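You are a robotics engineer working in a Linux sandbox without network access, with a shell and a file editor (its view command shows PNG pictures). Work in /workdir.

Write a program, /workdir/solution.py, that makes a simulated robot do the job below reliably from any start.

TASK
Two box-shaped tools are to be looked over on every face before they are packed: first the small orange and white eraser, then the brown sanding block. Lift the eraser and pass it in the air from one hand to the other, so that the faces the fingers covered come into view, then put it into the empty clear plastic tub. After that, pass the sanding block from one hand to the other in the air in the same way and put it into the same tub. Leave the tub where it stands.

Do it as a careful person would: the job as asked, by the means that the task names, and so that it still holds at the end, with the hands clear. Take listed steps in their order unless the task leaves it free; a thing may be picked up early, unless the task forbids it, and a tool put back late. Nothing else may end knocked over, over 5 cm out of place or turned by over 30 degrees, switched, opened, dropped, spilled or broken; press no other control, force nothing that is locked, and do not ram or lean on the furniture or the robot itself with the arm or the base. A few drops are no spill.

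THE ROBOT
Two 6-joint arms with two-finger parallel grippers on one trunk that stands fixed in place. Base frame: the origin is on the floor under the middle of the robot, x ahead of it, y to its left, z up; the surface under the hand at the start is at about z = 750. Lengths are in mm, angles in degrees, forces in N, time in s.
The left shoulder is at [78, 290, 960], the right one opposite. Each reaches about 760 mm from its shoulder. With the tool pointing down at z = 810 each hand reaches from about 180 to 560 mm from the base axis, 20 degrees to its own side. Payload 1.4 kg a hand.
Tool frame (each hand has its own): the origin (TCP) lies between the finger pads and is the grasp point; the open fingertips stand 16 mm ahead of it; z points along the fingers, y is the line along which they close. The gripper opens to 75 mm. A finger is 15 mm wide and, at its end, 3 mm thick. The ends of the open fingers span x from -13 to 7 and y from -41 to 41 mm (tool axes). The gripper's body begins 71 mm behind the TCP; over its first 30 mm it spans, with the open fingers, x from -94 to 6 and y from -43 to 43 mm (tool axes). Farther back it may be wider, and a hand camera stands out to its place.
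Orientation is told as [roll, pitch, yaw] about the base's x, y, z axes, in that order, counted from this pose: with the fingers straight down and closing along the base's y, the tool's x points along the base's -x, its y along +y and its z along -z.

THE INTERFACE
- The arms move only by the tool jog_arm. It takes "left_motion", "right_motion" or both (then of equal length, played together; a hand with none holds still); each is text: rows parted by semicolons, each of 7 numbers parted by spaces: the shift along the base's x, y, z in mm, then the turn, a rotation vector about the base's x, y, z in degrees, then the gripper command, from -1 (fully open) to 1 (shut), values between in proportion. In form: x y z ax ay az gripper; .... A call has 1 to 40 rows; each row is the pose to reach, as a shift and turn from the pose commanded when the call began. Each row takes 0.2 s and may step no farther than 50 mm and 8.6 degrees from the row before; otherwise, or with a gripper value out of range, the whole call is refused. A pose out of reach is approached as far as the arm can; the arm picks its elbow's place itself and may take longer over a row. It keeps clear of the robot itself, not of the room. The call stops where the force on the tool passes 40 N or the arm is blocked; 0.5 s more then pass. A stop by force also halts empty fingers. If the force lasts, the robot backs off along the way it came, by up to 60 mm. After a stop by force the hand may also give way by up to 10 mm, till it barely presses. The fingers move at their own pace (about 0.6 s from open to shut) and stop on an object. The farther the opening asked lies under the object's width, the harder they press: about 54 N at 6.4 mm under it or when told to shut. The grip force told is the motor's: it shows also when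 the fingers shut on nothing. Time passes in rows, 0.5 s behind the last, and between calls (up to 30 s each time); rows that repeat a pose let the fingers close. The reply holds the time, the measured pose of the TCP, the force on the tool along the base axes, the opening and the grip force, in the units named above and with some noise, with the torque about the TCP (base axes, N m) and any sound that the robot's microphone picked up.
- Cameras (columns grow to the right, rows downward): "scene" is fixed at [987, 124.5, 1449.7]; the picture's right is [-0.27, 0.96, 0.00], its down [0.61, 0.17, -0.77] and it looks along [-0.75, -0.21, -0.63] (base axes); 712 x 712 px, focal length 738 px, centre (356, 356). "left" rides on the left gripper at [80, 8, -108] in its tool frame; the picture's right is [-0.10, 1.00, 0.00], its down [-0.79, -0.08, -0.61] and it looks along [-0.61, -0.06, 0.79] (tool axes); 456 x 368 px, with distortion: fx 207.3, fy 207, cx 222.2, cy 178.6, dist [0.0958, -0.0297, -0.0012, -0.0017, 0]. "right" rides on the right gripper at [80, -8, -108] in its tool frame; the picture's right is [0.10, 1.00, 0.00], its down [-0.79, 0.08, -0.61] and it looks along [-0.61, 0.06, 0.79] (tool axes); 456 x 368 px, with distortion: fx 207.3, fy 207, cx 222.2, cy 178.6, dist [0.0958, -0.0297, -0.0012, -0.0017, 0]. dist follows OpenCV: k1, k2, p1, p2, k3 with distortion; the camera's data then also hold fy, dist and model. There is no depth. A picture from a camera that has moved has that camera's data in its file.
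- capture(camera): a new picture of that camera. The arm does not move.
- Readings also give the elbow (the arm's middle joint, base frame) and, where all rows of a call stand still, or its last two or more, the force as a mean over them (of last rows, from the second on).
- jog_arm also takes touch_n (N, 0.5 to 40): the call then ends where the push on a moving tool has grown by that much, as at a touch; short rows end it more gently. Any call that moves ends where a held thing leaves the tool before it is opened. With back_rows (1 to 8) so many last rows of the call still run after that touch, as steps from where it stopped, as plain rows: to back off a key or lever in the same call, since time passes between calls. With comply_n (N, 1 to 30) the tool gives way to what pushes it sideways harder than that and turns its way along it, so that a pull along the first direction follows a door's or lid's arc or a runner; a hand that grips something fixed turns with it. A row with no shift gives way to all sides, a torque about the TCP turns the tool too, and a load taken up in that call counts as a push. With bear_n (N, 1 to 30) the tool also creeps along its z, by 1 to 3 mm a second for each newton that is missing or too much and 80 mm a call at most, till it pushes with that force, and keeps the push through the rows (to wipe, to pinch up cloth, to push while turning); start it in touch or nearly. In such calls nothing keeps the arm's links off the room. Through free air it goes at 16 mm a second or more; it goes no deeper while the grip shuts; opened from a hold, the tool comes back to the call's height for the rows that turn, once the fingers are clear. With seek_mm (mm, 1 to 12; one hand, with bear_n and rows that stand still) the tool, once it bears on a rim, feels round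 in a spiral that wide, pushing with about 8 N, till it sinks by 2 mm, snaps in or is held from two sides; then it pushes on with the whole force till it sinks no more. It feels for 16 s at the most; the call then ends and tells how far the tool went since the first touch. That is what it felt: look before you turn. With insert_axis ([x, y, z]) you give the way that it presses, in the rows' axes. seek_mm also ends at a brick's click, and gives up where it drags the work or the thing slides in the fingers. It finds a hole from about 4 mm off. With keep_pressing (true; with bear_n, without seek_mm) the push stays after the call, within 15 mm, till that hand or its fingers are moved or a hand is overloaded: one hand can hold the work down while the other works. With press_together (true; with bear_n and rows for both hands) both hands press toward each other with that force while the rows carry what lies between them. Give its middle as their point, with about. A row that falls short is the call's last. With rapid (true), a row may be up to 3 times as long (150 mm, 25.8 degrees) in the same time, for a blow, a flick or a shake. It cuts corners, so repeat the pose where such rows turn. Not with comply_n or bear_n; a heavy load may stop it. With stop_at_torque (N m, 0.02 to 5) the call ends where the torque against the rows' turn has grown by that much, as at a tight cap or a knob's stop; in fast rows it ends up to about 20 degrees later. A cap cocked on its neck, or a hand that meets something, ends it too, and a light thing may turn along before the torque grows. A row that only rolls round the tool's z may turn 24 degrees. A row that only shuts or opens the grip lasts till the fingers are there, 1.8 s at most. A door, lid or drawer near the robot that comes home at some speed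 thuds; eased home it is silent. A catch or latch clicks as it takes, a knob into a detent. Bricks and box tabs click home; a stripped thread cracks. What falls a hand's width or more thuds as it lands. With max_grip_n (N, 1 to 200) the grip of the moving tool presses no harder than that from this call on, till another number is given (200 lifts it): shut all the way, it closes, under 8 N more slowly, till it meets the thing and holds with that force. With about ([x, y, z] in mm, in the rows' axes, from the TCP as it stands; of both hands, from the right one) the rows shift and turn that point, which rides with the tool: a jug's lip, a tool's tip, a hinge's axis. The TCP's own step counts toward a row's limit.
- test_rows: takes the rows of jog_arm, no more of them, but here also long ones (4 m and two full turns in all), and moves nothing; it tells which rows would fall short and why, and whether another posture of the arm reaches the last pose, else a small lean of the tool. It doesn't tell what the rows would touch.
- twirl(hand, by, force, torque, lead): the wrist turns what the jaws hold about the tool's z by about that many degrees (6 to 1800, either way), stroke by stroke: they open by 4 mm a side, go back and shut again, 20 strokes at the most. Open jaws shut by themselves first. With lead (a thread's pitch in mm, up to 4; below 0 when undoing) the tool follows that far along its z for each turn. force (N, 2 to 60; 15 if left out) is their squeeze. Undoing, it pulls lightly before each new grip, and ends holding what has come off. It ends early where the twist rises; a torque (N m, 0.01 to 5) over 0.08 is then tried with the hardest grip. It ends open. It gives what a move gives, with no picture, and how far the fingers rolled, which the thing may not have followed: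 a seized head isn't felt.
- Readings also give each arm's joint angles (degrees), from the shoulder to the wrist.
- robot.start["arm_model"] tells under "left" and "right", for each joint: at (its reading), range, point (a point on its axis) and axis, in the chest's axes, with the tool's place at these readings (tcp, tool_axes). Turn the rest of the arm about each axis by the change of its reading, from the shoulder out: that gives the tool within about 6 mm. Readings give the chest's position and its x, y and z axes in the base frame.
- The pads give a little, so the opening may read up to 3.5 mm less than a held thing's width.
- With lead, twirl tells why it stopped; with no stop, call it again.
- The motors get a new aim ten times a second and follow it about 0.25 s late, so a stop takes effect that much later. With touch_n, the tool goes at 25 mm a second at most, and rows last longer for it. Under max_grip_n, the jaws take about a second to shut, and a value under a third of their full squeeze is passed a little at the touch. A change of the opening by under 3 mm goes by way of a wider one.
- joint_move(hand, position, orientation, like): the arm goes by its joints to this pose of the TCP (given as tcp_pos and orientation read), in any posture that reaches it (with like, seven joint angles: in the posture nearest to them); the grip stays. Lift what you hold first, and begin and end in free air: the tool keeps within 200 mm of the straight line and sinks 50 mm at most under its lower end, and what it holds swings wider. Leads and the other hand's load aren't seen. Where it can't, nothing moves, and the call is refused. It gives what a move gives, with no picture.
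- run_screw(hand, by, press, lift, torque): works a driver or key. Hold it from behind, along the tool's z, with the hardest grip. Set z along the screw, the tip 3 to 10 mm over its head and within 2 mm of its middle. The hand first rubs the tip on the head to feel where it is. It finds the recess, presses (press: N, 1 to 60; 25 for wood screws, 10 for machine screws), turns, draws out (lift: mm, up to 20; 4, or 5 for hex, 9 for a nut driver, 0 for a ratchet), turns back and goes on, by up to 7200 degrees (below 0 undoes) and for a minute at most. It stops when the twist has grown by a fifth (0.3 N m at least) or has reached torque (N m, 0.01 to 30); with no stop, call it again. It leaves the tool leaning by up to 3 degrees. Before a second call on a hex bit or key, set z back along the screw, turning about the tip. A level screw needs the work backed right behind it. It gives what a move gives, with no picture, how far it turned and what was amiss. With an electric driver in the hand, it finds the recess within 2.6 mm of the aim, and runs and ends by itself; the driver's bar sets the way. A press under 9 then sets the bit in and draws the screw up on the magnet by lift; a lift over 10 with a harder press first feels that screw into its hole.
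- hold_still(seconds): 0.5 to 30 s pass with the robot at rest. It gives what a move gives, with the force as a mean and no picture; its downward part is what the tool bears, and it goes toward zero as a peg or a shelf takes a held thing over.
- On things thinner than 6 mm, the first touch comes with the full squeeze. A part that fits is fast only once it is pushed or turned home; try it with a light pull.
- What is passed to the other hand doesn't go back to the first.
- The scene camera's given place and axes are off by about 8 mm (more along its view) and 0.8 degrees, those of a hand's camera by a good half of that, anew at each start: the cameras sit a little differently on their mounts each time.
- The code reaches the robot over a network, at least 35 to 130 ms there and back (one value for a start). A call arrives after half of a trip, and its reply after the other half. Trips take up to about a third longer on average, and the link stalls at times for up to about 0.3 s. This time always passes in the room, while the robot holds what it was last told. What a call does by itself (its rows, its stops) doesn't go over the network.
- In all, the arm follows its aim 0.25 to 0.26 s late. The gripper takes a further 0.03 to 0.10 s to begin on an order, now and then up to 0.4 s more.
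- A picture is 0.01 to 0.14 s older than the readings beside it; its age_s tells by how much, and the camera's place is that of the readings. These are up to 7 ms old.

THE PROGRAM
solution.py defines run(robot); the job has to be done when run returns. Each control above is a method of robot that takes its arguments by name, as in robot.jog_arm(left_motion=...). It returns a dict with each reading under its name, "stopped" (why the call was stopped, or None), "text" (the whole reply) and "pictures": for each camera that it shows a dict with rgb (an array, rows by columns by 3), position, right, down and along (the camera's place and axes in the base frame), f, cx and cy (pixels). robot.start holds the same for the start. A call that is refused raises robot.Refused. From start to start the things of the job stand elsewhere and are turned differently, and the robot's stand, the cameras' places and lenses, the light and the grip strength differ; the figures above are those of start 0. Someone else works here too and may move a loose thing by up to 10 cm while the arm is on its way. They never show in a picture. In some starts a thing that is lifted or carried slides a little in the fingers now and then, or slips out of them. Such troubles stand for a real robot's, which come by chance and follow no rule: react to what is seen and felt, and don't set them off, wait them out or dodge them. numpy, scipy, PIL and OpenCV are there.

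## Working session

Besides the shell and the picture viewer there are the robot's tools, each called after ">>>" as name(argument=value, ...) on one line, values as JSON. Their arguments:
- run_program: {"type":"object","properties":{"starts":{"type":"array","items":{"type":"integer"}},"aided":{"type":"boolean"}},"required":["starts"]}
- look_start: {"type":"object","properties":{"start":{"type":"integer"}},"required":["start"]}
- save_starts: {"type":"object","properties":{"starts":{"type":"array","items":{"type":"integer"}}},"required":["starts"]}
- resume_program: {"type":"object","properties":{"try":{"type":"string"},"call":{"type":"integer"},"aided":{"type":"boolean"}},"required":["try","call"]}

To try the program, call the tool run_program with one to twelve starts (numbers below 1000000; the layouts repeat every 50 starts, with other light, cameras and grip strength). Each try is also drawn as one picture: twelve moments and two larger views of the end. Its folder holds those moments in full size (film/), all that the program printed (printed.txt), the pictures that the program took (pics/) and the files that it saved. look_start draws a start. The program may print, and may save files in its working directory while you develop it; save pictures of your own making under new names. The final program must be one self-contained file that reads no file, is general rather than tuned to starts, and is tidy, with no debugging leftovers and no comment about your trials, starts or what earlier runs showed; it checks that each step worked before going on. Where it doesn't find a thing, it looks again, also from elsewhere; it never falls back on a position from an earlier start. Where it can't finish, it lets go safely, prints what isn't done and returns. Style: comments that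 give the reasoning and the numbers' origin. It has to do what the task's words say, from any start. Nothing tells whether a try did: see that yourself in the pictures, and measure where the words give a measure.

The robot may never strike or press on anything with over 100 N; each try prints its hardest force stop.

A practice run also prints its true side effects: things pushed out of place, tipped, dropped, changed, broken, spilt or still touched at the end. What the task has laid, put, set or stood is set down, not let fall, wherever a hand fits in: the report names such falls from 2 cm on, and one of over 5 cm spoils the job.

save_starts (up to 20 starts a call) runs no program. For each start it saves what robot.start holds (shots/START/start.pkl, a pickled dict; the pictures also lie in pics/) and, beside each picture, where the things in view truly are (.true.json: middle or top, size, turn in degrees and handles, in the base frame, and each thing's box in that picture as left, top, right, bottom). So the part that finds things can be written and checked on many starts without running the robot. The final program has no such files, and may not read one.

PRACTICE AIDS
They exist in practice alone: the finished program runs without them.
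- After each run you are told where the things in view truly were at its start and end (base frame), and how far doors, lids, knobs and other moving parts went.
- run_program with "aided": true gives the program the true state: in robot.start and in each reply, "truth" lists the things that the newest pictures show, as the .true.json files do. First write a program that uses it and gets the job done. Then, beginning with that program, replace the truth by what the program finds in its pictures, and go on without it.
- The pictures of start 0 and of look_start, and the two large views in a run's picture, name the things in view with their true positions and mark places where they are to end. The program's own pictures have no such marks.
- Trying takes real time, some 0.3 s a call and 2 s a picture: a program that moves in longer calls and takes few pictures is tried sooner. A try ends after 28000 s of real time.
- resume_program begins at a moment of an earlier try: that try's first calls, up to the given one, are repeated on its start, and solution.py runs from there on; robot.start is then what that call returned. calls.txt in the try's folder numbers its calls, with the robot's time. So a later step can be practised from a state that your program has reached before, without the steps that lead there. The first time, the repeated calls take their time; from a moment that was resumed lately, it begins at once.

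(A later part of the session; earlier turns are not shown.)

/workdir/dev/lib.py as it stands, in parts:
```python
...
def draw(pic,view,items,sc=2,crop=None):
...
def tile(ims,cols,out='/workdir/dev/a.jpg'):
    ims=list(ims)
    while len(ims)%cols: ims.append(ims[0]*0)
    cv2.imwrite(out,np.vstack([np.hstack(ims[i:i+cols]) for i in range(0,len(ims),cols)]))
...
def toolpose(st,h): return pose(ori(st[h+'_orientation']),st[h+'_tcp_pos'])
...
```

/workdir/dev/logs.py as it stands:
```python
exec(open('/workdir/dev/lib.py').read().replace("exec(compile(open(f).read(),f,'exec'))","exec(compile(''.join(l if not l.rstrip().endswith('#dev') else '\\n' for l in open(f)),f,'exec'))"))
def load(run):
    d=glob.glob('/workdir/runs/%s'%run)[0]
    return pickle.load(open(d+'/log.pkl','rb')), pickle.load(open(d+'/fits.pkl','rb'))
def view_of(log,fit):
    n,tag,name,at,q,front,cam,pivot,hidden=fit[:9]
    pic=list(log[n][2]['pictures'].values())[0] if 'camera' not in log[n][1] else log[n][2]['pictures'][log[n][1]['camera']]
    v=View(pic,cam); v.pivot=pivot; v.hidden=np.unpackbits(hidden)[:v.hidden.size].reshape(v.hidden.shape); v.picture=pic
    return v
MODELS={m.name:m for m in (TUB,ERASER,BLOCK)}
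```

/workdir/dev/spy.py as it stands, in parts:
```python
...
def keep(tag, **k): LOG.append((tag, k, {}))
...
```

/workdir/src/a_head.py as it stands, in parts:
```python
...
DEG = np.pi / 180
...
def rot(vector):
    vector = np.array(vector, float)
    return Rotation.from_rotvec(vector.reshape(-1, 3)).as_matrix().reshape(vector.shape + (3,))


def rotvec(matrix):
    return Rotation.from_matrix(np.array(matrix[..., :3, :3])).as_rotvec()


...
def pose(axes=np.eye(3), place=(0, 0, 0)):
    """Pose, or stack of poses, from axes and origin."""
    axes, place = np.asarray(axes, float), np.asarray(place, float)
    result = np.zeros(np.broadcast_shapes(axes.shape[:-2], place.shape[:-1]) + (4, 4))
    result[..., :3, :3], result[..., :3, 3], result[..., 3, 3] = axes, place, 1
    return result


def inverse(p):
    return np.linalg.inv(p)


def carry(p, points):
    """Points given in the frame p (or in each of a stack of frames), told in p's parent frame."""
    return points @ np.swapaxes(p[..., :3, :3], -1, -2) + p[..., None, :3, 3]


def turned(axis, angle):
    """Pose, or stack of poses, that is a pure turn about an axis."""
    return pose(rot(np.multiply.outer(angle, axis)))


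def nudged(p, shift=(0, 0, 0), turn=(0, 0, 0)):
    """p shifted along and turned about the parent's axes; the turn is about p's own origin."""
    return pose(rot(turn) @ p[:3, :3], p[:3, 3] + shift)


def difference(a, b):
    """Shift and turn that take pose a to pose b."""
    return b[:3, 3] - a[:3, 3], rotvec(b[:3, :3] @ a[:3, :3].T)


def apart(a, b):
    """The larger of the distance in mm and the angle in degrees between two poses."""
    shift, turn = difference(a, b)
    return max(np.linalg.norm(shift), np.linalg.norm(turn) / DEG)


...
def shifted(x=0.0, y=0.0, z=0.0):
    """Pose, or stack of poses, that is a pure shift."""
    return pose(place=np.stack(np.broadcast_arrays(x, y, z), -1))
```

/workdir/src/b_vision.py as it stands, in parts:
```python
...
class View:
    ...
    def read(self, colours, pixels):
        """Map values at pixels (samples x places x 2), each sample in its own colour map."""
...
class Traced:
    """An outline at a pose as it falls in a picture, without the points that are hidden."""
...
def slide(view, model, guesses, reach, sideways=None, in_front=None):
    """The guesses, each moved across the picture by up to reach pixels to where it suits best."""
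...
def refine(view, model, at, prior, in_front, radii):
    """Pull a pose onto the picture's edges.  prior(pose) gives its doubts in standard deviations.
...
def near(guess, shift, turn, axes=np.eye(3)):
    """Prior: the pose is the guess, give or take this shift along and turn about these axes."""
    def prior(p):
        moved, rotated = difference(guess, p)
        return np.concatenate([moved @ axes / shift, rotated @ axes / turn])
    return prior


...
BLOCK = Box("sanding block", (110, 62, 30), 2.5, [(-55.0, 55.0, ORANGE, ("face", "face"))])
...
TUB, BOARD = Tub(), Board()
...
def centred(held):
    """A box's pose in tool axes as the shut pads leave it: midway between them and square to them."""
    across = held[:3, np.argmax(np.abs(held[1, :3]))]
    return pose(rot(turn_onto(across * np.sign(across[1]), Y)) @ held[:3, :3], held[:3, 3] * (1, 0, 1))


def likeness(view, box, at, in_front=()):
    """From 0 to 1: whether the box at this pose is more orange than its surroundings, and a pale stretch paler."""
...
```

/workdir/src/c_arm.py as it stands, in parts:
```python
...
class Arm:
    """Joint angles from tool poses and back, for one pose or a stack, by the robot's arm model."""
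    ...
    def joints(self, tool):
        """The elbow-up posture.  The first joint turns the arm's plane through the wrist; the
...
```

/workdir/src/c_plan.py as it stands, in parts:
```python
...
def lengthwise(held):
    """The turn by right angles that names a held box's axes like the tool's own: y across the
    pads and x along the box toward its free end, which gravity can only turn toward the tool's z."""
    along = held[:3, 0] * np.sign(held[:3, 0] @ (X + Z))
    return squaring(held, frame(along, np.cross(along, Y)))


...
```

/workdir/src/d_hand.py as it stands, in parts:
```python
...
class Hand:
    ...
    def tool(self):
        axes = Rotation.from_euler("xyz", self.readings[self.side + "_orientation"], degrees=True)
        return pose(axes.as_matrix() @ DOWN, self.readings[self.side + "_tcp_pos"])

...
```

View /workdir/dev/b.jpg

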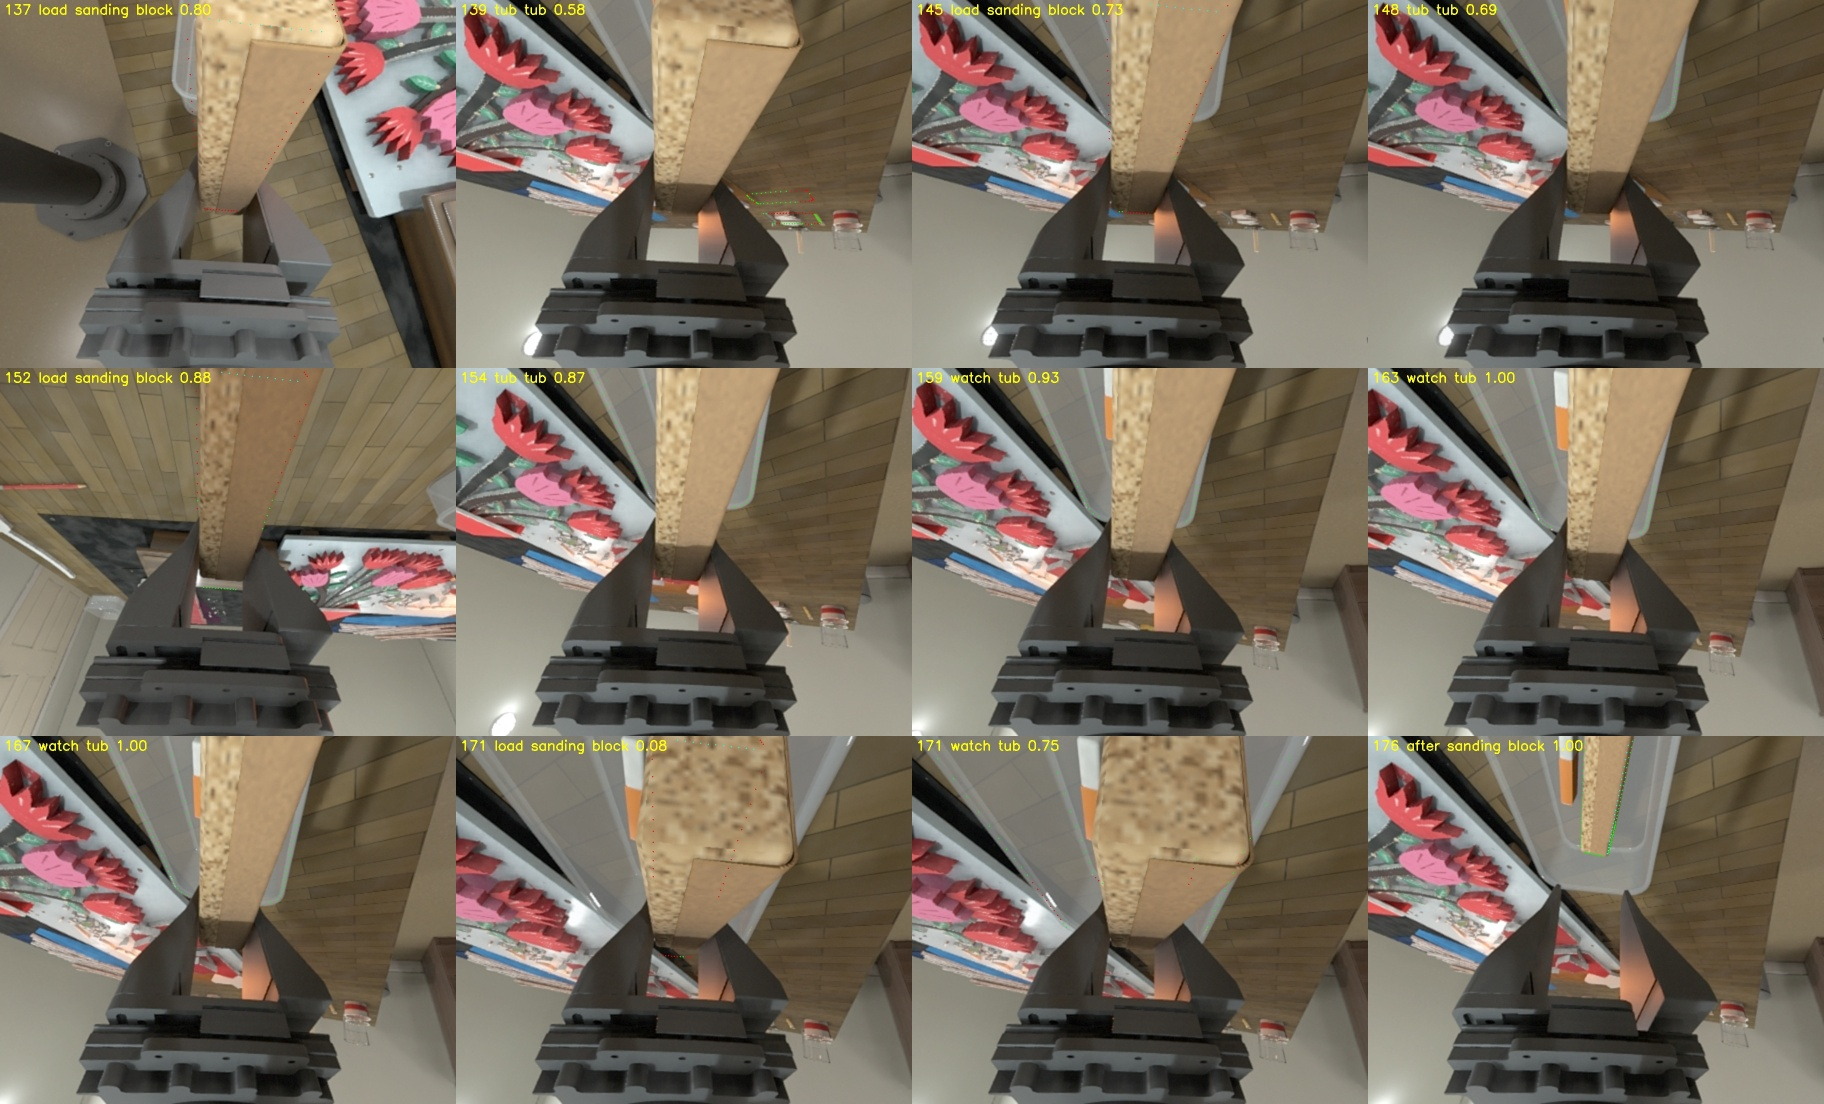

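```bash
cd /workdir/dev; cat t_refit.py; cat > t1.py <<'E'
exec(open('/workdir/dev/logs.py').read())
log,fits=load('017_start10')
for n,(name,k,r) in enumerate(log):
    if name=='capture' and n>130:
        print(n,k,[(t['name'][:7],t.get('centre'),t.get('turn'),t.get('box')) for t in r.get('truth',[]) if 'block' in t['name'] or 'tub' in t['name']])
print(log[137][2]['truth'][0])
log,fits=load('017_start6')
for n,(name,k,r) in enumerate(log):
    if name=='capture':
        print(n,k['camera'],[(t['name'][:7],t.get('centre'),t.get('turn')) for t in r.get('truth',[]) if 'tub' in t['name'] or 'eraser' in t['name']])
E
python3 t1.py
```

```text
exec(open('/workdir/dev/logs.py').read())
# re-score logged hover/watch fits with the present code
np.set_printoptions(precision=1,suppress=True,linewidth=200)
qs={}
for run in sorted(sum((glob.glob('/workdir/runs/'+a) for a in sys.argv[1:]),[])):
    log,fits=load(run.split('/')[-1])
    for f in fits:
        if f[1] not in('hover','watch','after') or f[2]=='tub': continue
        v=view_of(log,f); box=MODELS[f[2]]; v.aloft=f[5] is not None
        if f[1]=='watch': q,at=track(v,box,f[9][0],near(pose(f[9][1],f[9][0][:3,3]),5,2*DEG),8,f[5])
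        else: q,at=refind_box(v,box,f[9],bottom(box,f[9]))
        lk=likeness(v,box,at,f[5] or ())
        qs.setdefault((f[1],f[2],v.aloft),[]).append((f[4],q,lk))
        if abs(q-f[4])>0.1 or apart(at,f[3])>4 or lk<0.9: print(run[-11:],f[0],f[1],f[2][:6],'%.2f -> %.2f'%(f[4],q),'moved %.1f'%apart(at,f[3]),'like %.2f'%lk,flush=True)
for k,v in qs.items(): print(k,len(v),np.percentile(v,[10,50],axis=0).T.round(2).tolist())
131 {'camera': 'scene'} [('scrap t', [547.0, -27.0, 785.0], None, None), ('sanding', [476.0, -201.0, 976.0], None, None)]
133 {'camera': 'right'} [('scrap t', [547.0, -27.0, 785.0], None, None), ('sanding', [476.0, -201.0, 976.0], None, None)]
137 {'camera': 'right'} [('scrap t', [547.0, -27.0, 785.0], None, None), ('sanding', [480.0, -203.0, 976.0], None, None)]
139 {'camera': 'right'} [('scrap t', [547.0, -27.0, 785.0], None, None), ('sanding', [517.0, -51.0, 913.0], None, None)]
142 {'camera': 'scene'} [('scrap t', [547.0, -27.0, 785.0], None, None), ('sanding', [386.0, -457.0, 969.0], None, None)]
143 {'camera': 'right'} [('scrap t', [547.0, -27.0, 785.0], None, None), ('sanding', [385.0, -456.0, 969.0], None, None)]
145 {'camera': 'right'} [('scrap t', [547.0, -27.0, 785.0], None, None), ('sanding', [517.0, -49.0, 903.0], None, None)]
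147 {'camera': 'right'} [('scrap t', [547.0, -27.0, 785.0], None, None), ('sanding', [517.0, -49.0, 903.0], None, None)]
148 {'camera': 'right'} [('scrap t', [547.0, -27.0, 785.0], None, None), ('sanding', [517.0, -49.0, 903.0], None, None)]
151 {'camera': 'scene'} [('scrap t', [547.0, -27.0, 785.0], None, None), ('sanding', [388.0, -453.0, 958.0], None, None)]
152 {'camera': 'right'} [('scrap t', [547.0, -27.0, 785.0], None, None), ('sanding', [388.0, -453.0, 958.0], None, None)]
154 {'camera': 'right'} [('scrap t', [547.0, -27.0, 785.0], None, None), ('sanding', [506.0, -64.0, 911.0], None, None)]
159 {'camera': 'right'} [('scrap t', [547.0, -27.0, 785.0], None, None), ('sanding', [502.0, -56.0, 889.0], None, None)]
163 {'camera': 'right'} [('scrap t', [547.0, -27.0, 785.0], None, None), ('sanding', [504.0, -56.0, 875.0], None, None)]
167 {'camera': 'right'} [('scrap t', [547.0, -27.0, 785.0], None, None), ('sanding', [505.0, -59.0, 880.0], None, None)]
171 {'camera': 'right'} [('scrap t', [538.0, -32.0, 785.0], None, None), ('sanding', [511.0, -46.0, 830.0], None, None)]
176 {'camera': 'right'} [('scrap t', [538.0, -32.0, 785.0], None, None), ('sanding', [519.0, -40.0, 785.0], None, None)]
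{'name': 'eraser', 'centre': [562.0, -52.0, 765.0], 'size': [62.0, 22.0, 12.0], 'yaw': -122.0, 'tilt': 90, 'foot_top_z': [754.0, 776.0]}
3 scene [('eraser', [547.0, -214.0, 756.0], None), ('scrap t', [449.0, -70.0, 785.0], None)]
6 right [('eraser', [547.0, -214.0, 756.0], None), ('scrap t', [449.0, -70.0, 785.0], None)]
10 right [('eraser', [547.0, -214.0, 756.0], None), ('scrap t', [449.0, -70.0, 785.0], None)]
12 right [('eraser', [547.0, -214.0, 756.0], None), ('scrap t', [449.0, -70.0, 785.0], None)]
14 right [('eraser', [547.0, -214.0, 756.0], None), ('scrap t', [449.0, -70.0, 785.0], None)]
18 right [('eraser', [547.0, -214.0, 756.0], None), ('scrap t', [449.0, -70.0, 785.0], None)]
21 right [('eraser', [547.0, -214.0, 756.0], None), ('scrap t', [449.0, -70.0, 785.0], None)]
23 right [('eraser', [548.0, -214.0, 756.0], None), ('scrap t', [449.0, -70.0, 785.0], None)]
25 right [('eraser', [513.0, -246.0, 854.0], None), ('scrap t', [449.0, -70.0, 785.0], None)]
33 right [('eraser', [490.0, -271.0, 756.0], None), ('scrap t', [449.0, -70.0, 785.0], None)]
35 right [('eraser', [490.0, -271.0, 756.0], None), ('scrap t', [449.0, -70.0, 785.0], None)]
37 right [('eraser', [490.0, -271.0, 756.0], None), ('scrap t', [449.0, -70.0, 785.0], None)]
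40 right [('eraser', [490.0, -271.0, 756.0], None), ('scrap t', [449.0, -70.0, 785.0], None)]
44 right [('eraser', [490.0, -271.0, 756.0], None), ('scrap t', [449.0, -70.0, 785.0], None)]
46 right [('eraser', [490.0, -271.0, 756.0], None), ('scrap t', [449.0, -70.0, 785.0], None)]
48 right [('eraser', [467.0, -273.0, 862.0], None), ('scrap t', [449.0, -70.0, 785.0], None)]
50 right [('eraser', [490.0, 200.0, 993.0], None), ('scrap t', [449.0, -70.0, 785.0], None)]
52 right [('eraser', [490.0, 200.0, 994.0], None), ('scrap t', [449.0, -70.0, 785.0], None)]
54 right [('eraser', [491.0, 207.0, 972.0], None), ('scrap t', [449.0, -70.0, 785.0], None)]
57 left [('eraser', [491.0, 207.0, 972.0], None), ('scrap t', [449.0, -70.0, 785.0], None)]
59 left [('eraser', [491.0, 207.0, 972.0], None), ('scrap t', [449.0, -70.0, 785.0], None)]
63 left [('eraser', [491.0, 207.0, 972.0], None), ('scrap t', [449.0, -70.0, 785.0], None)]
67 left [('eraser', [491.0, 208.0, 972.0], None), ('scrap t', [449.0, -70.0, 785.0], None)]
68 scene [('eraser', [490.0, 208.0, 972.0], None), ('scrap t', [449.0, -70.0, 785.0], None)]
70 left [('eraser', [491.0, 207.0, 972.0], None), ('scrap t', [449.0, -70.0, 785.0], None)]
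74 left [('eraser', [490.0, 207.0, 973.0], None), ('scrap t', [449.0, -70.0, 785.0], None)]
76 left [('eraser', [470.0, 1.0, 868.0], None), ('scrap t', [449.0, -70.0, 785.0], None)]
79 left [('eraser', [470.0, -17.0, 851.0], None), ('scrap t', [449.0, -70.0, 785.0], None)]
82 left [('eraser', [465.0, -13.0, 859.0], None), ('scrap t', [449.0, -70.0, 785.0], None)]
85 left [('eraser', [464.0, -104.0, 925.0], None), ('scrap t', [454.0, -71.0, 792.0], None)]
87 left [('eraser', [464.0, -104.0, 926.0], None), ('scrap t', [454.0, -71.0, 791.0], None)]
90 left [('eraser', [465.0, 3.0, 827.0], None), ('scrap t', [450.0, -54.0, 785.0], None)]
95 left [('eraser', [471.0, -2.0, 856.0], None), ('scrap t', [450.0, -54.0, 785.0], None)]
99 left [('eraser', [474.0, -5.0, 858.0], None), ('scrap t', [450.0, -54.0, 785.0], None)]
103 left [('eraser', [475.0, -9.0, 796.0], None), ('scrap t', [450.0, -54.0, 785.0], None)]
108 left [('eraser', [470.0, -8.0, 765.0], None), ('scrap t', [450.0, -54.0, 785.0], None)]
110 scene [('eraser', [470.0, -8.0, 765.0], None), ('scrap t', [450.0, -54.0, 785.0], None)]
113 left [('eraser', [470.0, -8.0, 765.0], None), ('scrap t', [450.0, -54.0, 785.0], None)]
115 left [('eraser', [470.0, -8.0, 765.0], None), ('scrap t', [450.0, -54.0, 785.0], None)]
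119 scene [('eraser', [470.0, -8.0, 765.0], None), ('scrap t', [450.0, -54.0, 785.0], None)]
121 left [('eraser', [470.0, -8.0, 765.0], None), ('scrap t', [450.0, -54.0, 785.0], None)]
124 left [('eraser', [470.0, -8.0, 765.0], None), ('scrap t', [450.0, -54.0, 785.0], None)]
126 left [('eraser', [470.0, -8.0, 765.0], None), ('scrap t', [450.0, -54.0, 785.0], None)]
129 left [('eraser', [470.0, -8.0, 765.0], None), ('scrap t', [450.0, -54.0, 785.0], None)]
131 left [('eraser', [470.0, -8.0, 765.0], None), ('scrap t', [450.0, -54.0, 785.0], None)]
133 left [('eraser', [470.0, -8.0, 765.0], None), ('scrap t', [450.0, -54.0, 785.0], None)]
135 left [('eraser', [470.0, -8.0, 765.0], None), ('scrap t', [450.0, -54.0, 785.0], None)]
137 left [('eraser', [470.0, -8.0, 765.0], None), ('scrap t', [450.0, -54.0, 785.0], None)]
140 right [('eraser', [470.0, -8.0, 765.0], None), ('scrap t', [450.0, -54.0, 785.0], None)]
142 right [('eraser', [470.0, -8.0, 765.0], None), ('scrap t', [450.0, -54.0, 785.0], None)]
144 right [('eraser', [470.0, -8.0, 765.0], None), ('scrap t', [450.0, -54.0, 785.0], None)]
146 right [('eraser', [470.0, -8.0, 765.0], None), ('scrap t', [450.0, -54.0, 785.0], None)]
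147 scene [('eraser', [470.0, -8.0, 765.0], None), ('scrap t', [450.0, -54.0, 785.0], None)]
149 right [('eraser', [470.0, -8.0, 765.0], None), ('scrap t', [450.0, -54.0, 785.0], None)]
153 right [('eraser', [470.0, -8.0, 765.0], None), ('scrap t', [450.0, -54.0, 785.0], None)]
155 right [('eraser', [470.0, -8.0, 765.0], None), ('scrap t', [450.0, -54.0, 785.0], None)]
158 right [('eraser', [470.0, -8.0, 765.0], None), ('scrap t', [450.0, -54.0, 785.0], None)]
160 right [('eraser', [470.0, -8.0, 765.0], None), ('scrap t', [450.0, -54.0, 785.0], None)]
164 right [('eraser', [470.0, -8.0, 765.0], None), ('scrap t', [450.0, -54.0, 785.0], None)]
```

```bash
cd /workdir/dev; cat > t1.py <<'E'
exec(open('/workdir/dev/logs.py').read())
log,fits=load('017_start10')
ims=[]
for f in fits:
    if f[1] in('load','same') and f[0] in (133,137,145,152,159,171):
        v=view_of(log,f); v.aloft=True; tool,before=f[9]; box=BLOCK
        t=[t for t in log[f[0]][2]['truth'] if 'block' in t['name']][0]
        out=[]
        for ang in range(-60,41,5):
          for dz in (-5,5,15):
            g=tool@shifted(z=8+dz)@turned(Y,ang*DEG)@shifted(z=-8)@before
            g=slide(v,box,[g],24,4)[0][1]; g=tool@centred(inverse(tool)@g)
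            prior=near(g,np.array([8,1,8]),np.array([1,8,1])*DEG,tool[:3,:3])
            at,q=refine(v,box,g,prior,None,(8,6,4,3,2,2,1.5))
            out.append((q,at))
        out.sort(key=lambda a:-a[0]); keep=[]
        for q,at in out:
            if all(apart(at,b)>4 for _,b in keep): keep.append((q,at))
        print(f[0],t, 'logged z-range',carry(f[3],box.corners)[:,2].min().round(),carry(f[3],box.corners)[:,2].max().round())
        for q,at in keep[:4]:
            h=inverse(tool)@at; zz=carry(at,box.corners)[:,2]
            print('    %.2f'%q,h[:3,3],rotvec(h@lengthwise(h))/DEG,'range %.0f'%np.ptp(zz),'n',len(Traced(v,box,at).points),'like %.2f'%likeness(v,box,at))
        ims.append(draw(v.picture,v,[(box,keep[0][1],None)],2)[:560,250:850])
tile(ims,3)
E
python3 t1.py
```

```text
133 {'name': 'sanding block', 'centre': [476.0, -201.0, 976.0], 'size': [110.0, 62.0, 30.0], 'yaw': 74.0, 'tilt': 91, 'foot_top_z': [915.0, 1038.0]} logged z-range 918.0 1043.0
    0.65 [37.3  0.5 -8.7] [ 0.4 25.3  0.5] range 124 n 54 like 1.00
    0.51 [ 40.7  -0.2 -12. ] [-0.1 26.3  0.1] range 124 n 48 like 1.00
    0.41 [31.  0. -6.] [ 0.2 28.  -0.9] range 123 n 70 like 0.95
    0.29 [26.5 -0.8 -4.1] [-0.3 31.3 -0.9] range 121 n 76 like 0.86
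137 {'name': 'sanding block', 'centre': [480.0, -203.0, 976.0], 'size': [110.0, 62.0, 30.0], 'yaw': 73.0, 'tilt': 91, 'foot_top_z': [913.0, 1038.0]} logged z-range 918.0 1042.0
    0.80 [37.8  0.7 -7.6] [ 1.2 25.2  0.3] range 125 n 54 like 1.00
    0.48 [30.5  0.4 -3.6] [ 2.2 26.7 -0.9] range 124 n 69 like 1.00
    0.46 [32.7 -0.9 14. ] [-0.4  0.2 -1.3] range 126 n 38 like 0.04
    0.46 [42.7  0.7 -4.9] [ 0.7 32.4  0.7] range 120 n 58 like 1.00
145 {'name': 'sanding block', 'centre': [517.0, -49.0, 903.0], 'size': [110.0, 62.0, 30.0], 'yaw': -130.0, 'tilt': 85, 'foot_top_z': [858.0, 948.0]} logged z-range 859.0 949.0
    0.74 [34.6  0.8  2.5] [ 0.4 17.3  0.1] range 91 n 50 like 1.00
    0.72 [53.1  0.8 -3.1] [ 0.4 17.8 -0. ] range 90 n 37 like 1.00
    0.67 [39.1  0.6  0.4] [ 0.5  0.2 -1. ] range 113 n 35 like 1.00
    0.66 [28.3  0.3  1.5] [ 0.6 12.7  0.6] range 98 n 64 like 1.00
152 {'name': 'sanding block', 'centre': [388.0, -453.0, 958.0], 'size': [110.0, 62.0, 30.0], 'yaw': 176.0, 'tilt': 90, 'foot_top_z': [923.0, 994.0]} logged z-range 922.0 998.0
    0.89 [30.8  0.4  3.3] [ 0.2 12.1  0.8] range 76 n 52 like 1.00
    0.69 [23.8 -0.4  6.4] [ 3.1 15.7 -0.9] range 71 n 87 like 1.00
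    0.64 [26.3 -0.1 16. ] [-0.2 -2.9 -0.8] range 100 n 39 like 1.00
    0.64 [18.3 -0.6  9.4] [ 4.  17.6 -1.2] range 68 n 103 like 1.00
159 {'name': 'sanding block', 'centre': [502.0, -56.0, 889.0], 'size': [110.0, 62.0, 30.0], 'yaw': -121.0, 'tilt': 80, 'foot_top_z': [849.0, 930.0]} logged z-range 849.0 935.0
    0.78 [32.8  0.7  5.4] [ 0.5 16.5 -0.1] range 78 n 54 like 1.00
    0.56 [40.8  0.  13.3] [ 0.3 31.6  0.9] range 81 n 66 like 1.00
    0.53 [28.6 -0.9 24. ] [ -0.1 -15.9  -1.7] range 121 n 41 like 0.01
    0.53 [27.2 -0.6 21.4] [-0.  -0.2 -0.6] range 104 n 40 like 0.01
171 {'name': 'sanding block', 'centre': [511.0, -46.0, 830.0], 'size': [110.0, 62.0, 30.0], 'yaw': -124.0, 'tilt': 82, 'foot_top_z': [785.0, 874.0]} logged z-range 775.0 859.0
    0.56 [ 38.9   0.1 -12.3] [ 0.  39.7  0.3] range 96 n 63 like 1.00
    0.44 [37.  -0.4 -8.4] [-0.4 38.4  0.3] range 94 n 66 like 1.00
    0.37 [31.8 -0.4 -9. ] [-0.1 32.  -0.6] range 84 n 68 like 0.08
    0.37 [ 33.5  -0.2 -12.4] [-0.4 44.4 -0. ] range 102 n 59 like 1.00
```

View /workdir/dev/a.jpg

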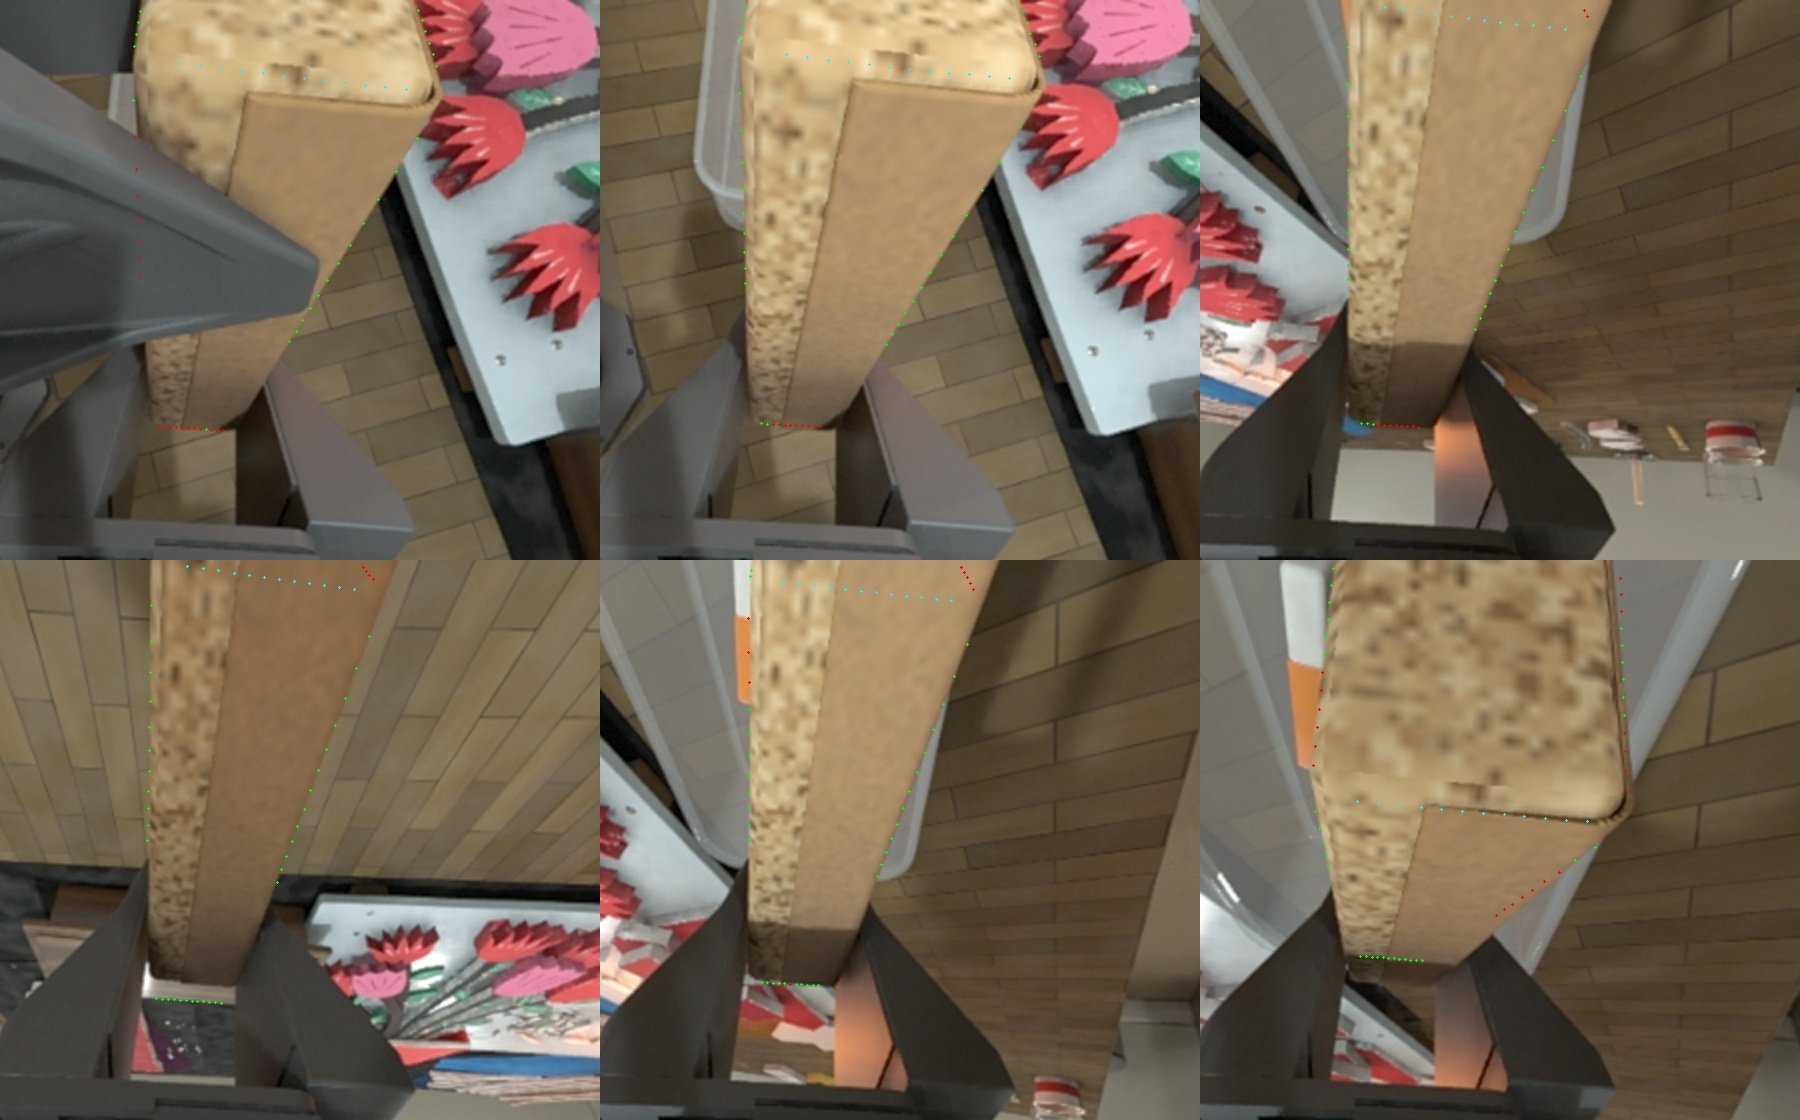

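```bash
cd /workdir/dev; cat > t_chain.py <<'E'
exec(open('/workdir/dev/logs.py').read())
np.set_printoptions(precision=0,suppress=True,linewidth=200)
E={}
for run in sorted(sum((glob.glob('/workdir/runs/'+a) for a in sys.argv[1:]),[])):
    try: log,fits=load(run.split('/')[-1])
    except Exception: continue
    last=None
    for f in fits:
        if f[1] in('load','same'): last=f
        if f[1] in ('watch','tub') and f[2]=='tub' and last and last[0]==f[0]:
            T={t['name']:t for t in log[f[0]][2].get('truth',[])}
            if 'scrap tub' not in T or last[2] not in T: continue
            tub=pose(rot(T['scrap tub']['yaw']*DEG*Z),np.array(T['scrap tub']['centre'])-(0,0,35))
            tub=tub if tub[:3,0]@f[3][:3,0]>0 else tub@turned(Z,np.pi)
            true=carry(inverse(tub),np.array([T[last[2]]['centre']]))[0]; est=(inverse(f[3])@last[3])
            sh=Traced(view_of(log,f),TUB,f[3]).share_shown
            low=carry(est,MODELS[last[2]].corners)[:,2].min()-(T[last[2]].get('foot_top_z',[np.nan])[0]-750)
            e=est[:3,3]-true; E.setdefault((last[2],f[1]),[]).append([*e,low])
            if np.abs(e).max()>6 or abs(low)>8: print(run[-11:],f[0],f[1],last[2][:6],'q %.2f shown %.2f'%(f[4],sh),'true',true,'err',e,'low %.0f'%low)
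for k,v in E.items(): print(k,len(v),'median abs',np.nanmedian(np.abs(v),0).round(1).tolist(),'90%',np.nanpercentile(np.abs(v),90,axis=0).round(1).tolist())
E
python3 t_chain.py '01[3467]*'; grep -n '^\[1[5-7][0-9]\]' ../runs/017_start10/notes.txt | cut -c1-160
```

```text
/013_start2 106 tub sandin q 0.90 shown 0.27 true [-26.  39. 158.] err [ 6. -1.  1.] low 8
/013_start2 133 tub sandin q 0.82 shown 0.25 true [-14.  28. 161.] err [-12.  -2.  -2.] low 1
/013_start2 136 watch sandin q 0.98 shown 0.40 true [-16.  24. 127.] err [-16.  -2.  -4.] low -1
/013_start2 138 watch sandin q 0.94 shown 0.40 true [-1. 15. 68.] err [-16.  -1.  -4.] low -2
013_start28 143 tub sandin q 0.90 shown 0.27 true [-14.  35. 153.] err [-1. -6.  0.] low 3
014_start23 158 tub eraser q 0.82 shown 0.80 true [-66.  21. 115.] err [ 5. -2. -9.] low -4
014_start23 164 watch eraser q 0.87 shown 0.79 true [-57.   3. 112.] err [ 5. -2. -9.] low -3
014_start23 168 watch eraser q 0.90 shown 0.67 true [-38. -14.  47.] err [ 5. -3. -9.] low -3
014_start25 59 watch eraser q 0.81 shown 0.71 true [ 50. -21.  49.] err [-6.  1. -5.] low -5
016_start25 220 watch sandin q 0.94 shown 0.40 true [-19.   7.  77.] err [ 8. -2. -2.] low -3
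/016_start3 151 tub sandin q 1.00 shown 0.32 true [-37.  26. 151.] err [15. -4. -6.] low -2
/016_start3 160 watch sandin q 0.94 shown 0.40 true [-16.  14.  67.] err [ 4. -1. -7.] low -5
017_start10 47 watch eraser q 0.85 shown 0.71 true [-36.  10. 105.] err [  2.  -0. -11.] low -8
017_start10 51 watch eraser q 0.75 shown 0.70 true [-33.  12. 109.] err [  2.   0. -15.] low -13
017_start10 54 watch eraser q 0.51 shown 0.73 true [-32.   7. 118.] err [  1.   4. -17.] low -16
017_start10 139 tub sandin q 0.58 shown 0.76 true [-33.  19. 163.] err [ -80. -619.   -1.] low -1
017_start10 154 tub sandin q 0.87 shown 0.26 true [-49.  25. 161.] err [ 9. -5.  3.] low 2
017_start10 159 watch sandin q 0.93 shown 0.28 true [-43.  32. 139.] err [12. -4.  3.] low 1
017_start10 163 watch sandin q 1.00 shown 0.31 true [-42.  30. 125.] err [11. -3.  3.] low 1
017_start10 167 watch sandin q 1.00 shown 0.34 true [-45.  28. 130.] err [11. -3.  2.] low 1
017_start10 171 watch sandin q 0.75 shown 0.42 true [-23.  19.  80.] err [  1.  -5. -15.] low -11
017_start25 96 tub sandin q 0.75 shown 0.49 true [-39.  38. 157.] err [-81. 116.  -4.] low -7
017_start25 128 watch sandin q 0.95 shown 0.44 true [-26.  37. 129.] err [-6. -4.  8.] low 8
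017_start25 131 watch sandin q 0.94 shown 0.41 true [-19.  37. 129.] err [-9. -4. 10.] low 10
017_start25 137 watch sandin q 0.96 shown 0.42 true [-7. 17. 64.] err [-8.  1.  8.] low 9
/017_start6 103 watch eraser q 0.84 shown 0.64 true [ 44. -27.  46.] err [-1. -1. -6.] low -0
/017_start7 54 tub eraser q 0.69 shown 0.21 true [ 30. -12. 160.] err [-32.   5.   4.] low 12
/017_start7 62 tub eraser q 0.66 shown 0.20 true [ 29.  -4. 161.] err [-31.   4.   4.] low 13
/017_start7 70 tub eraser q 0.78 shown 0.50 true [-76. -20. 146.] err [163. 227.  17.] low 27
/017_start7 81 tub eraser q 0.70 shown 0.56 true [-71. -16. 146.] err [199. 224.  18.] low 27
/017_start7 89 tub eraser q 0.75 shown 0.48 true [-73. -13. 149.] err [136. 226.  19.] low 28
/017_start7 180 tub sandin q 1.00 shown 0.30 true [-54.  53. 149.] err [3. 8. 3.] low 3
('eraser', 'tub') 29 median abs [2.6, 1.4, 1.8, 1.8] 90% [52.5, 49.3, 10.9, 15.5]
('eraser', 'watch') 46 median abs [1.5, 0.5, 1.9, 1.3] 90% [3.8, 1.2, 7.4, 4.7]
('sanding block', 'tub') 25 median abs [2.8, 2.5, 2.0, 2.4] 90% [13.7, 7.4, 4.2, 5.4]
('sanding block', 'watch') 47 median abs [1.9, 1.8, 2.2, 2.3] 90% [9.6, 3.0, 6.5, 5.6]
177:[150] right travel off [-6.2 -3.6  7.2] [ 0. -0. -0.] margin 19.02
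178:[151] board [706.   0. 750.]
179:[151] survey tub 0.92 (array([567.9, -26.5, 750. ]), 2)
180:[152] load right 0.88 [30.8  0.   3.3] [-0.  12.1 -0. ] op 29.00
181:[152] placing 32.16 14.06 11.43 [-14.5  15.2] [-12.9  15.3 -13.8   9.2] 0.63 floor 4.00
182:[153] right travel off [ 5.3  2.3 -5.2] [-0. -0.  0.] margin 14.06
183:[154] tub 0.87 [-16.7   1.7   0.6] [ 0.1 -1.4  3.9]
184:[154] placing 19.07 14.09 11.71 [-12.2  13.7] [-11.7  11.   -9.2   8.3] 0.71 floor 4.00
185:[155] right travel off [-4.1 -0.3 -4. ] [-0.  0.  0.] margin 14.20
186:[156]     go 28.43 4.51
187:[157]     go 4.51 2.38
188:[158]     go 2.38 11.14
189:[159] watch tub 0.93 [-0.7 -1.   0.1] [0.  0.3 0.1]
190:[159]   steer [  0.7  -2.3 -10.8] [-0.7  1.1  0.1]
191:[160]     go 11.05 5.68
192:[161]     go 5.68 2.37
193:[162]     go 2.37 3.80
194:[163] watch tub 1.00 [ 1.9 -1.6  0.7] [-0.  -0.  -0.3]
195:[163]   steer [ 0.2 -1.8  4. ] [-0.2 -0.1 -0.1]
196:[164]     go 4.42 2.14
197:[165]     go 2.14 9.03
198:[166]     go 9.03 0.62
199:[167] watch tub 1.00 [-1.7  2.6 -0.7] [0.1 0.2 0.3]
200:[167]   steer [-1.2  1.6 -0.6] [0.4 0.3 0.3]
201:[168]     go 64.43 20.99
202:[169]     go 20.99 25.11
203:[170]     go 25.11 3.86
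204:[171] load right 0.08 [30.8  0.   3.3] [-0.  12.1 -0. ] op 29.00
205:[171] watch tub 0.75 [-2.6  2.1  1. ] [-0.5 -0.5 -2.6]
206:[171]   steer [-0.7  4.7  4.6] [-0.9 -1.  -2.3]
207:[172]     go 6.63 1.41
208:[173]     go 29.56 5.05
209:[176] after 0.88 1.00 [-8.2 12.8 28.7] [-12.2  13.7  45.1] 1
210:[178] right travel off [-3.5 -0.7 -7.8] [ 0.  0. -0.] margin 11.36
```

```bash
cd /workdir/dev; ls; cat > t_lead.py <<'E'
exec(open('/workdir/dev/logs.py').read())
# per call: joint command change, joint reading change (deg), lead = command - reading
np.set_printoptions(precision=2,suppress=True,linewidth=220,floatmode='fixed',sign=' ')
def leads(log,side):
    st=log[0][2]; arm=Arm(st,side); cmd=toolpose(st,side); rd=cmd; out=[]
    for n,(name,k,r) in enumerate(log):
        if name!='jog_arm' or side+'_motion' not in k: continue
        row=np.array(k[side+'_motion'].split(';')[-1].split(),float); c0,r0=cmd,rd
        cmd=nudged(cmd,row[:3],row[3:6]*DEG); rd=toolpose(r,side)
        if r['stopped']: cmd=rd
        J=arm.joints(np.array([c0,cmd,r0,rd]))/DEG
        out.append((n,J[1]-J[0],J[3]-J[2],J[1]-J[3],J[3],difference(rd,cmd)[0],len(k[side+'_motion'].split(';')),np.array(r[side+'_force']),row))
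    return out
if __name__=='__main__':
    log,fits=load(sys.argv[1])
    for n,dc,dr,lead,J,xyz,rows,F,row in leads(log,sys.argv[2]):
        if int(sys.argv[3])<=n<=int(sys.argv[4]): print(n,rows,'cmd',dc[:4],'got',dr[:4],'lead',lead,'xyz',xyz.round(),'F',F.round())
E
python3 t_lead.py 017_start10 right 150 178
```

```text
a.jpg
b.jpg
cam.py
col.py
ed.py
f1.py
f2.py
fing.pkl
h0.jpg
h1.jpg
h2.jpg
h3.jpg
kin.py
lag.py
lag2.py
lib.py
logs.py
m0.jpg
m12.jpg
m18.jpg
m24.jpg
m30.jpg
m36.jpg
m6.jpg
mont.py
o1.txt
o2.txt
p_play.py
p_shape.py
probe_base.py
rows.py
search.py
search2.py
spy.py
sub.py
summ.py
t1.py
t2.py
t3.py
t4.py
t5.py
t_board.py
t_chain.py
t_false.py
t_false2.py
t_hand.py
t_mount.py
t_offer.py
t_opt.py
t_panel.py
t_pass.py
t_plan.py
t_play.py
t_refit.py
t_same.py
t_scene.py
t_tub.py
tr.py
v_shape.py
vw.py
x_pace.py
150 14 cmd [-53.43 -28.94  29.21  12.82] got [-52.95 -26.92  27.78  12.39] lead [-0.46 -1.10  0.45 -0.21 -0.64 -0.06] xyz [-2.00 -1.00  5.00] F [-2.00  2.00 -3.00]
153 14 cmd [ 54.57  28.10 -30.90  -6.22] got [ 54.09  26.63 -30.01  -5.84] lead [ 0.02  0.36 -0.43 -0.60  0.15 -0.27] xyz [ 4.00  2.00  0.00] F [ 1.00  1.00  0.00]
155 2 cmd [ 1.80  2.27 -2.49  3.79] got [ 1.59  1.99 -2.58  3.05] lead [ 0.23  0.64 -0.34  0.15  0.24 -0.12] xyz [-0.00  1.00 -4.00] F [ 3.00  2.00  1.00]
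156 4 cmd [ 0.38  2.31  2.64 -3.54] got [ 0.51  2.28  2.61 -3.08] lead [ 0.09  0.67 -0.31 -0.32  0.02 -0.03] xyz [ 1.00  2.00 -4.00] F [-11.00  -8.00  -3.00]
157 3 cmd [-0.53 -1.51 -1.10 -0.19] got [-0.23  0.18 -0.85 -0.33] lead [-0.20 -1.02 -0.56 -0.18 -0.64 -0.17] xyz [  4.00   2.00  13.00] F [-4.00 -2.00 -2.00]
158 2 cmd [ 0.50 -1.58  0.92  0.65] got [ 0.17 -1.63  0.61  0.14] lead [ 0.14 -0.98 -0.25  0.33 -0.47  0.12] xyz [-1.00  3.00 10.00] F [-6.00 -3.00 -3.00]
160 3 cmd [-0.67  2.85 -1.21  0.44] got [-0.24  0.92 -0.73  0.76] lead [-0.29  0.95 -0.73  0.01 -0.50 -0.19] xyz [ 2.00 -0.00 -5.00] F [-9.00 -5.00 -1.00]
161 1 cmd [-0.02  0.69 -0.08 -0.57] got [ 0.00  1.27 -0.68  0.07] lead [-0.31  0.37 -0.12 -0.63 -0.50  0.05] xyz [ 3.00  0.00 -2.00] F [-4.00 -2.00 -2.00]
162 2 cmd [-0.03 -2.02  1.39 -0.70] got [-0.12 -0.09  0.49 -0.69] lead [-0.22 -1.55  0.78 -0.63 -0.40 -0.45] xyz [ 2.00 -0.00 11.00] F [ 6.00  4.00 -0.00]
164 2 cmd [-0.11 -0.09 -1.45  1.30] got [-0.08 -0.45  0.25  0.39] lead [-0.26 -1.20 -0.92  0.28 -0.01 -0.29] xyz [ 5.00 -0.00 16.00] F [-0.00  0.00 -3.00]
165 2 cmd [-0.03  1.66 -1.51  0.42] got [-0.16  0.33 -2.58  1.10] lead [-0.13  0.13  0.14 -0.40 -0.19  0.08] xyz [ 1.00 -0.00 -2.00] F [-9.00 -5.00 -1.00]
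166 2 cmd [ 0.52 -0.00  2.32 -1.01] got [ 0.30  0.16  1.34 -0.41] lead [ 0.08 -0.03  1.12 -0.99  0.02 -0.37] xyz [-0.00  0.00 -5.00] F [ 2.00  2.00  2.00]
168 9 cmd [ 0.40  7.32  0.78 -7.94] got [ 0.38  4.57  1.14 -6.12] lead [ 0.11  2.72  0.76 -2.81 -1.67  0.33] xyz [ -1.00   7.00 -27.00] F [-9.00 -6.00  6.00]
169 3 cmd [ 0.02  2.73 -0.68 -1.65] got [ 0.14  5.54 -0.66 -3.38] lead [-0.00 -0.09  0.74 -1.08 -1.32  0.51] xyz [-1.00  4.00 -2.00] F [ 4.00  1.00  0.00]
170 5 cmd [-0.51 -4.69  1.59  1.70] got [-0.31 -3.23  1.54  0.80] lead [-0.20 -1.55  0.79 -0.17 -0.22  0.19] xyz [ 1.00 -1.00 10.00] F [ 4.00  3.00 -1.00]
172 2 cmd [ 1.44  1.50 -1.77  0.47] got [ 0.85  0.24 -1.43  1.11] lead [ 0.39 -0.29  0.45 -0.81  0.34  0.26] xyz [-0.00  3.00  1.00] F [-12.00  -9.00  -0.00]
173 4 cmd [ 0.28  4.07 -1.25 -3.62] got [ 0.52  4.03 -1.98 -2.96] lead [ 0.15 -0.25  1.19 -1.48  0.13  0.04] xyz [ 0.00  2.00 -2.00] F [ 3.00  2.00 -1.00]
174 2 cmd [ 0.00  0.00  0.00  0.00] got [-0.01 -0.10  0.26 -0.52] lead [ 0.16 -0.15  0.93 -0.96 -0.13  0.01] xyz [-1.00  2.00 -3.00] F [-1.00 -3.00  0.00]
175 8 cmd [ -0.39 -12.77  -1.40  14.54] got [ -0.18 -11.79  -0.12  13.19] lead [-0.05 -1.13 -0.34  0.38 -0.41 -0.09] xyz [  0.00   1.00  12.00] F [-1.00 -1.00 -3.00]
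178 17 cmd [-62.72 -38.88  41.33  20.86] got [-62.26 -39.24  40.93  20.68] lead [-0.51 -0.77  0.06  0.57 -0.47 -0.48] xyz [-3.00  0.00  4.00] F [ 5.00 -2.00  2.00]
```

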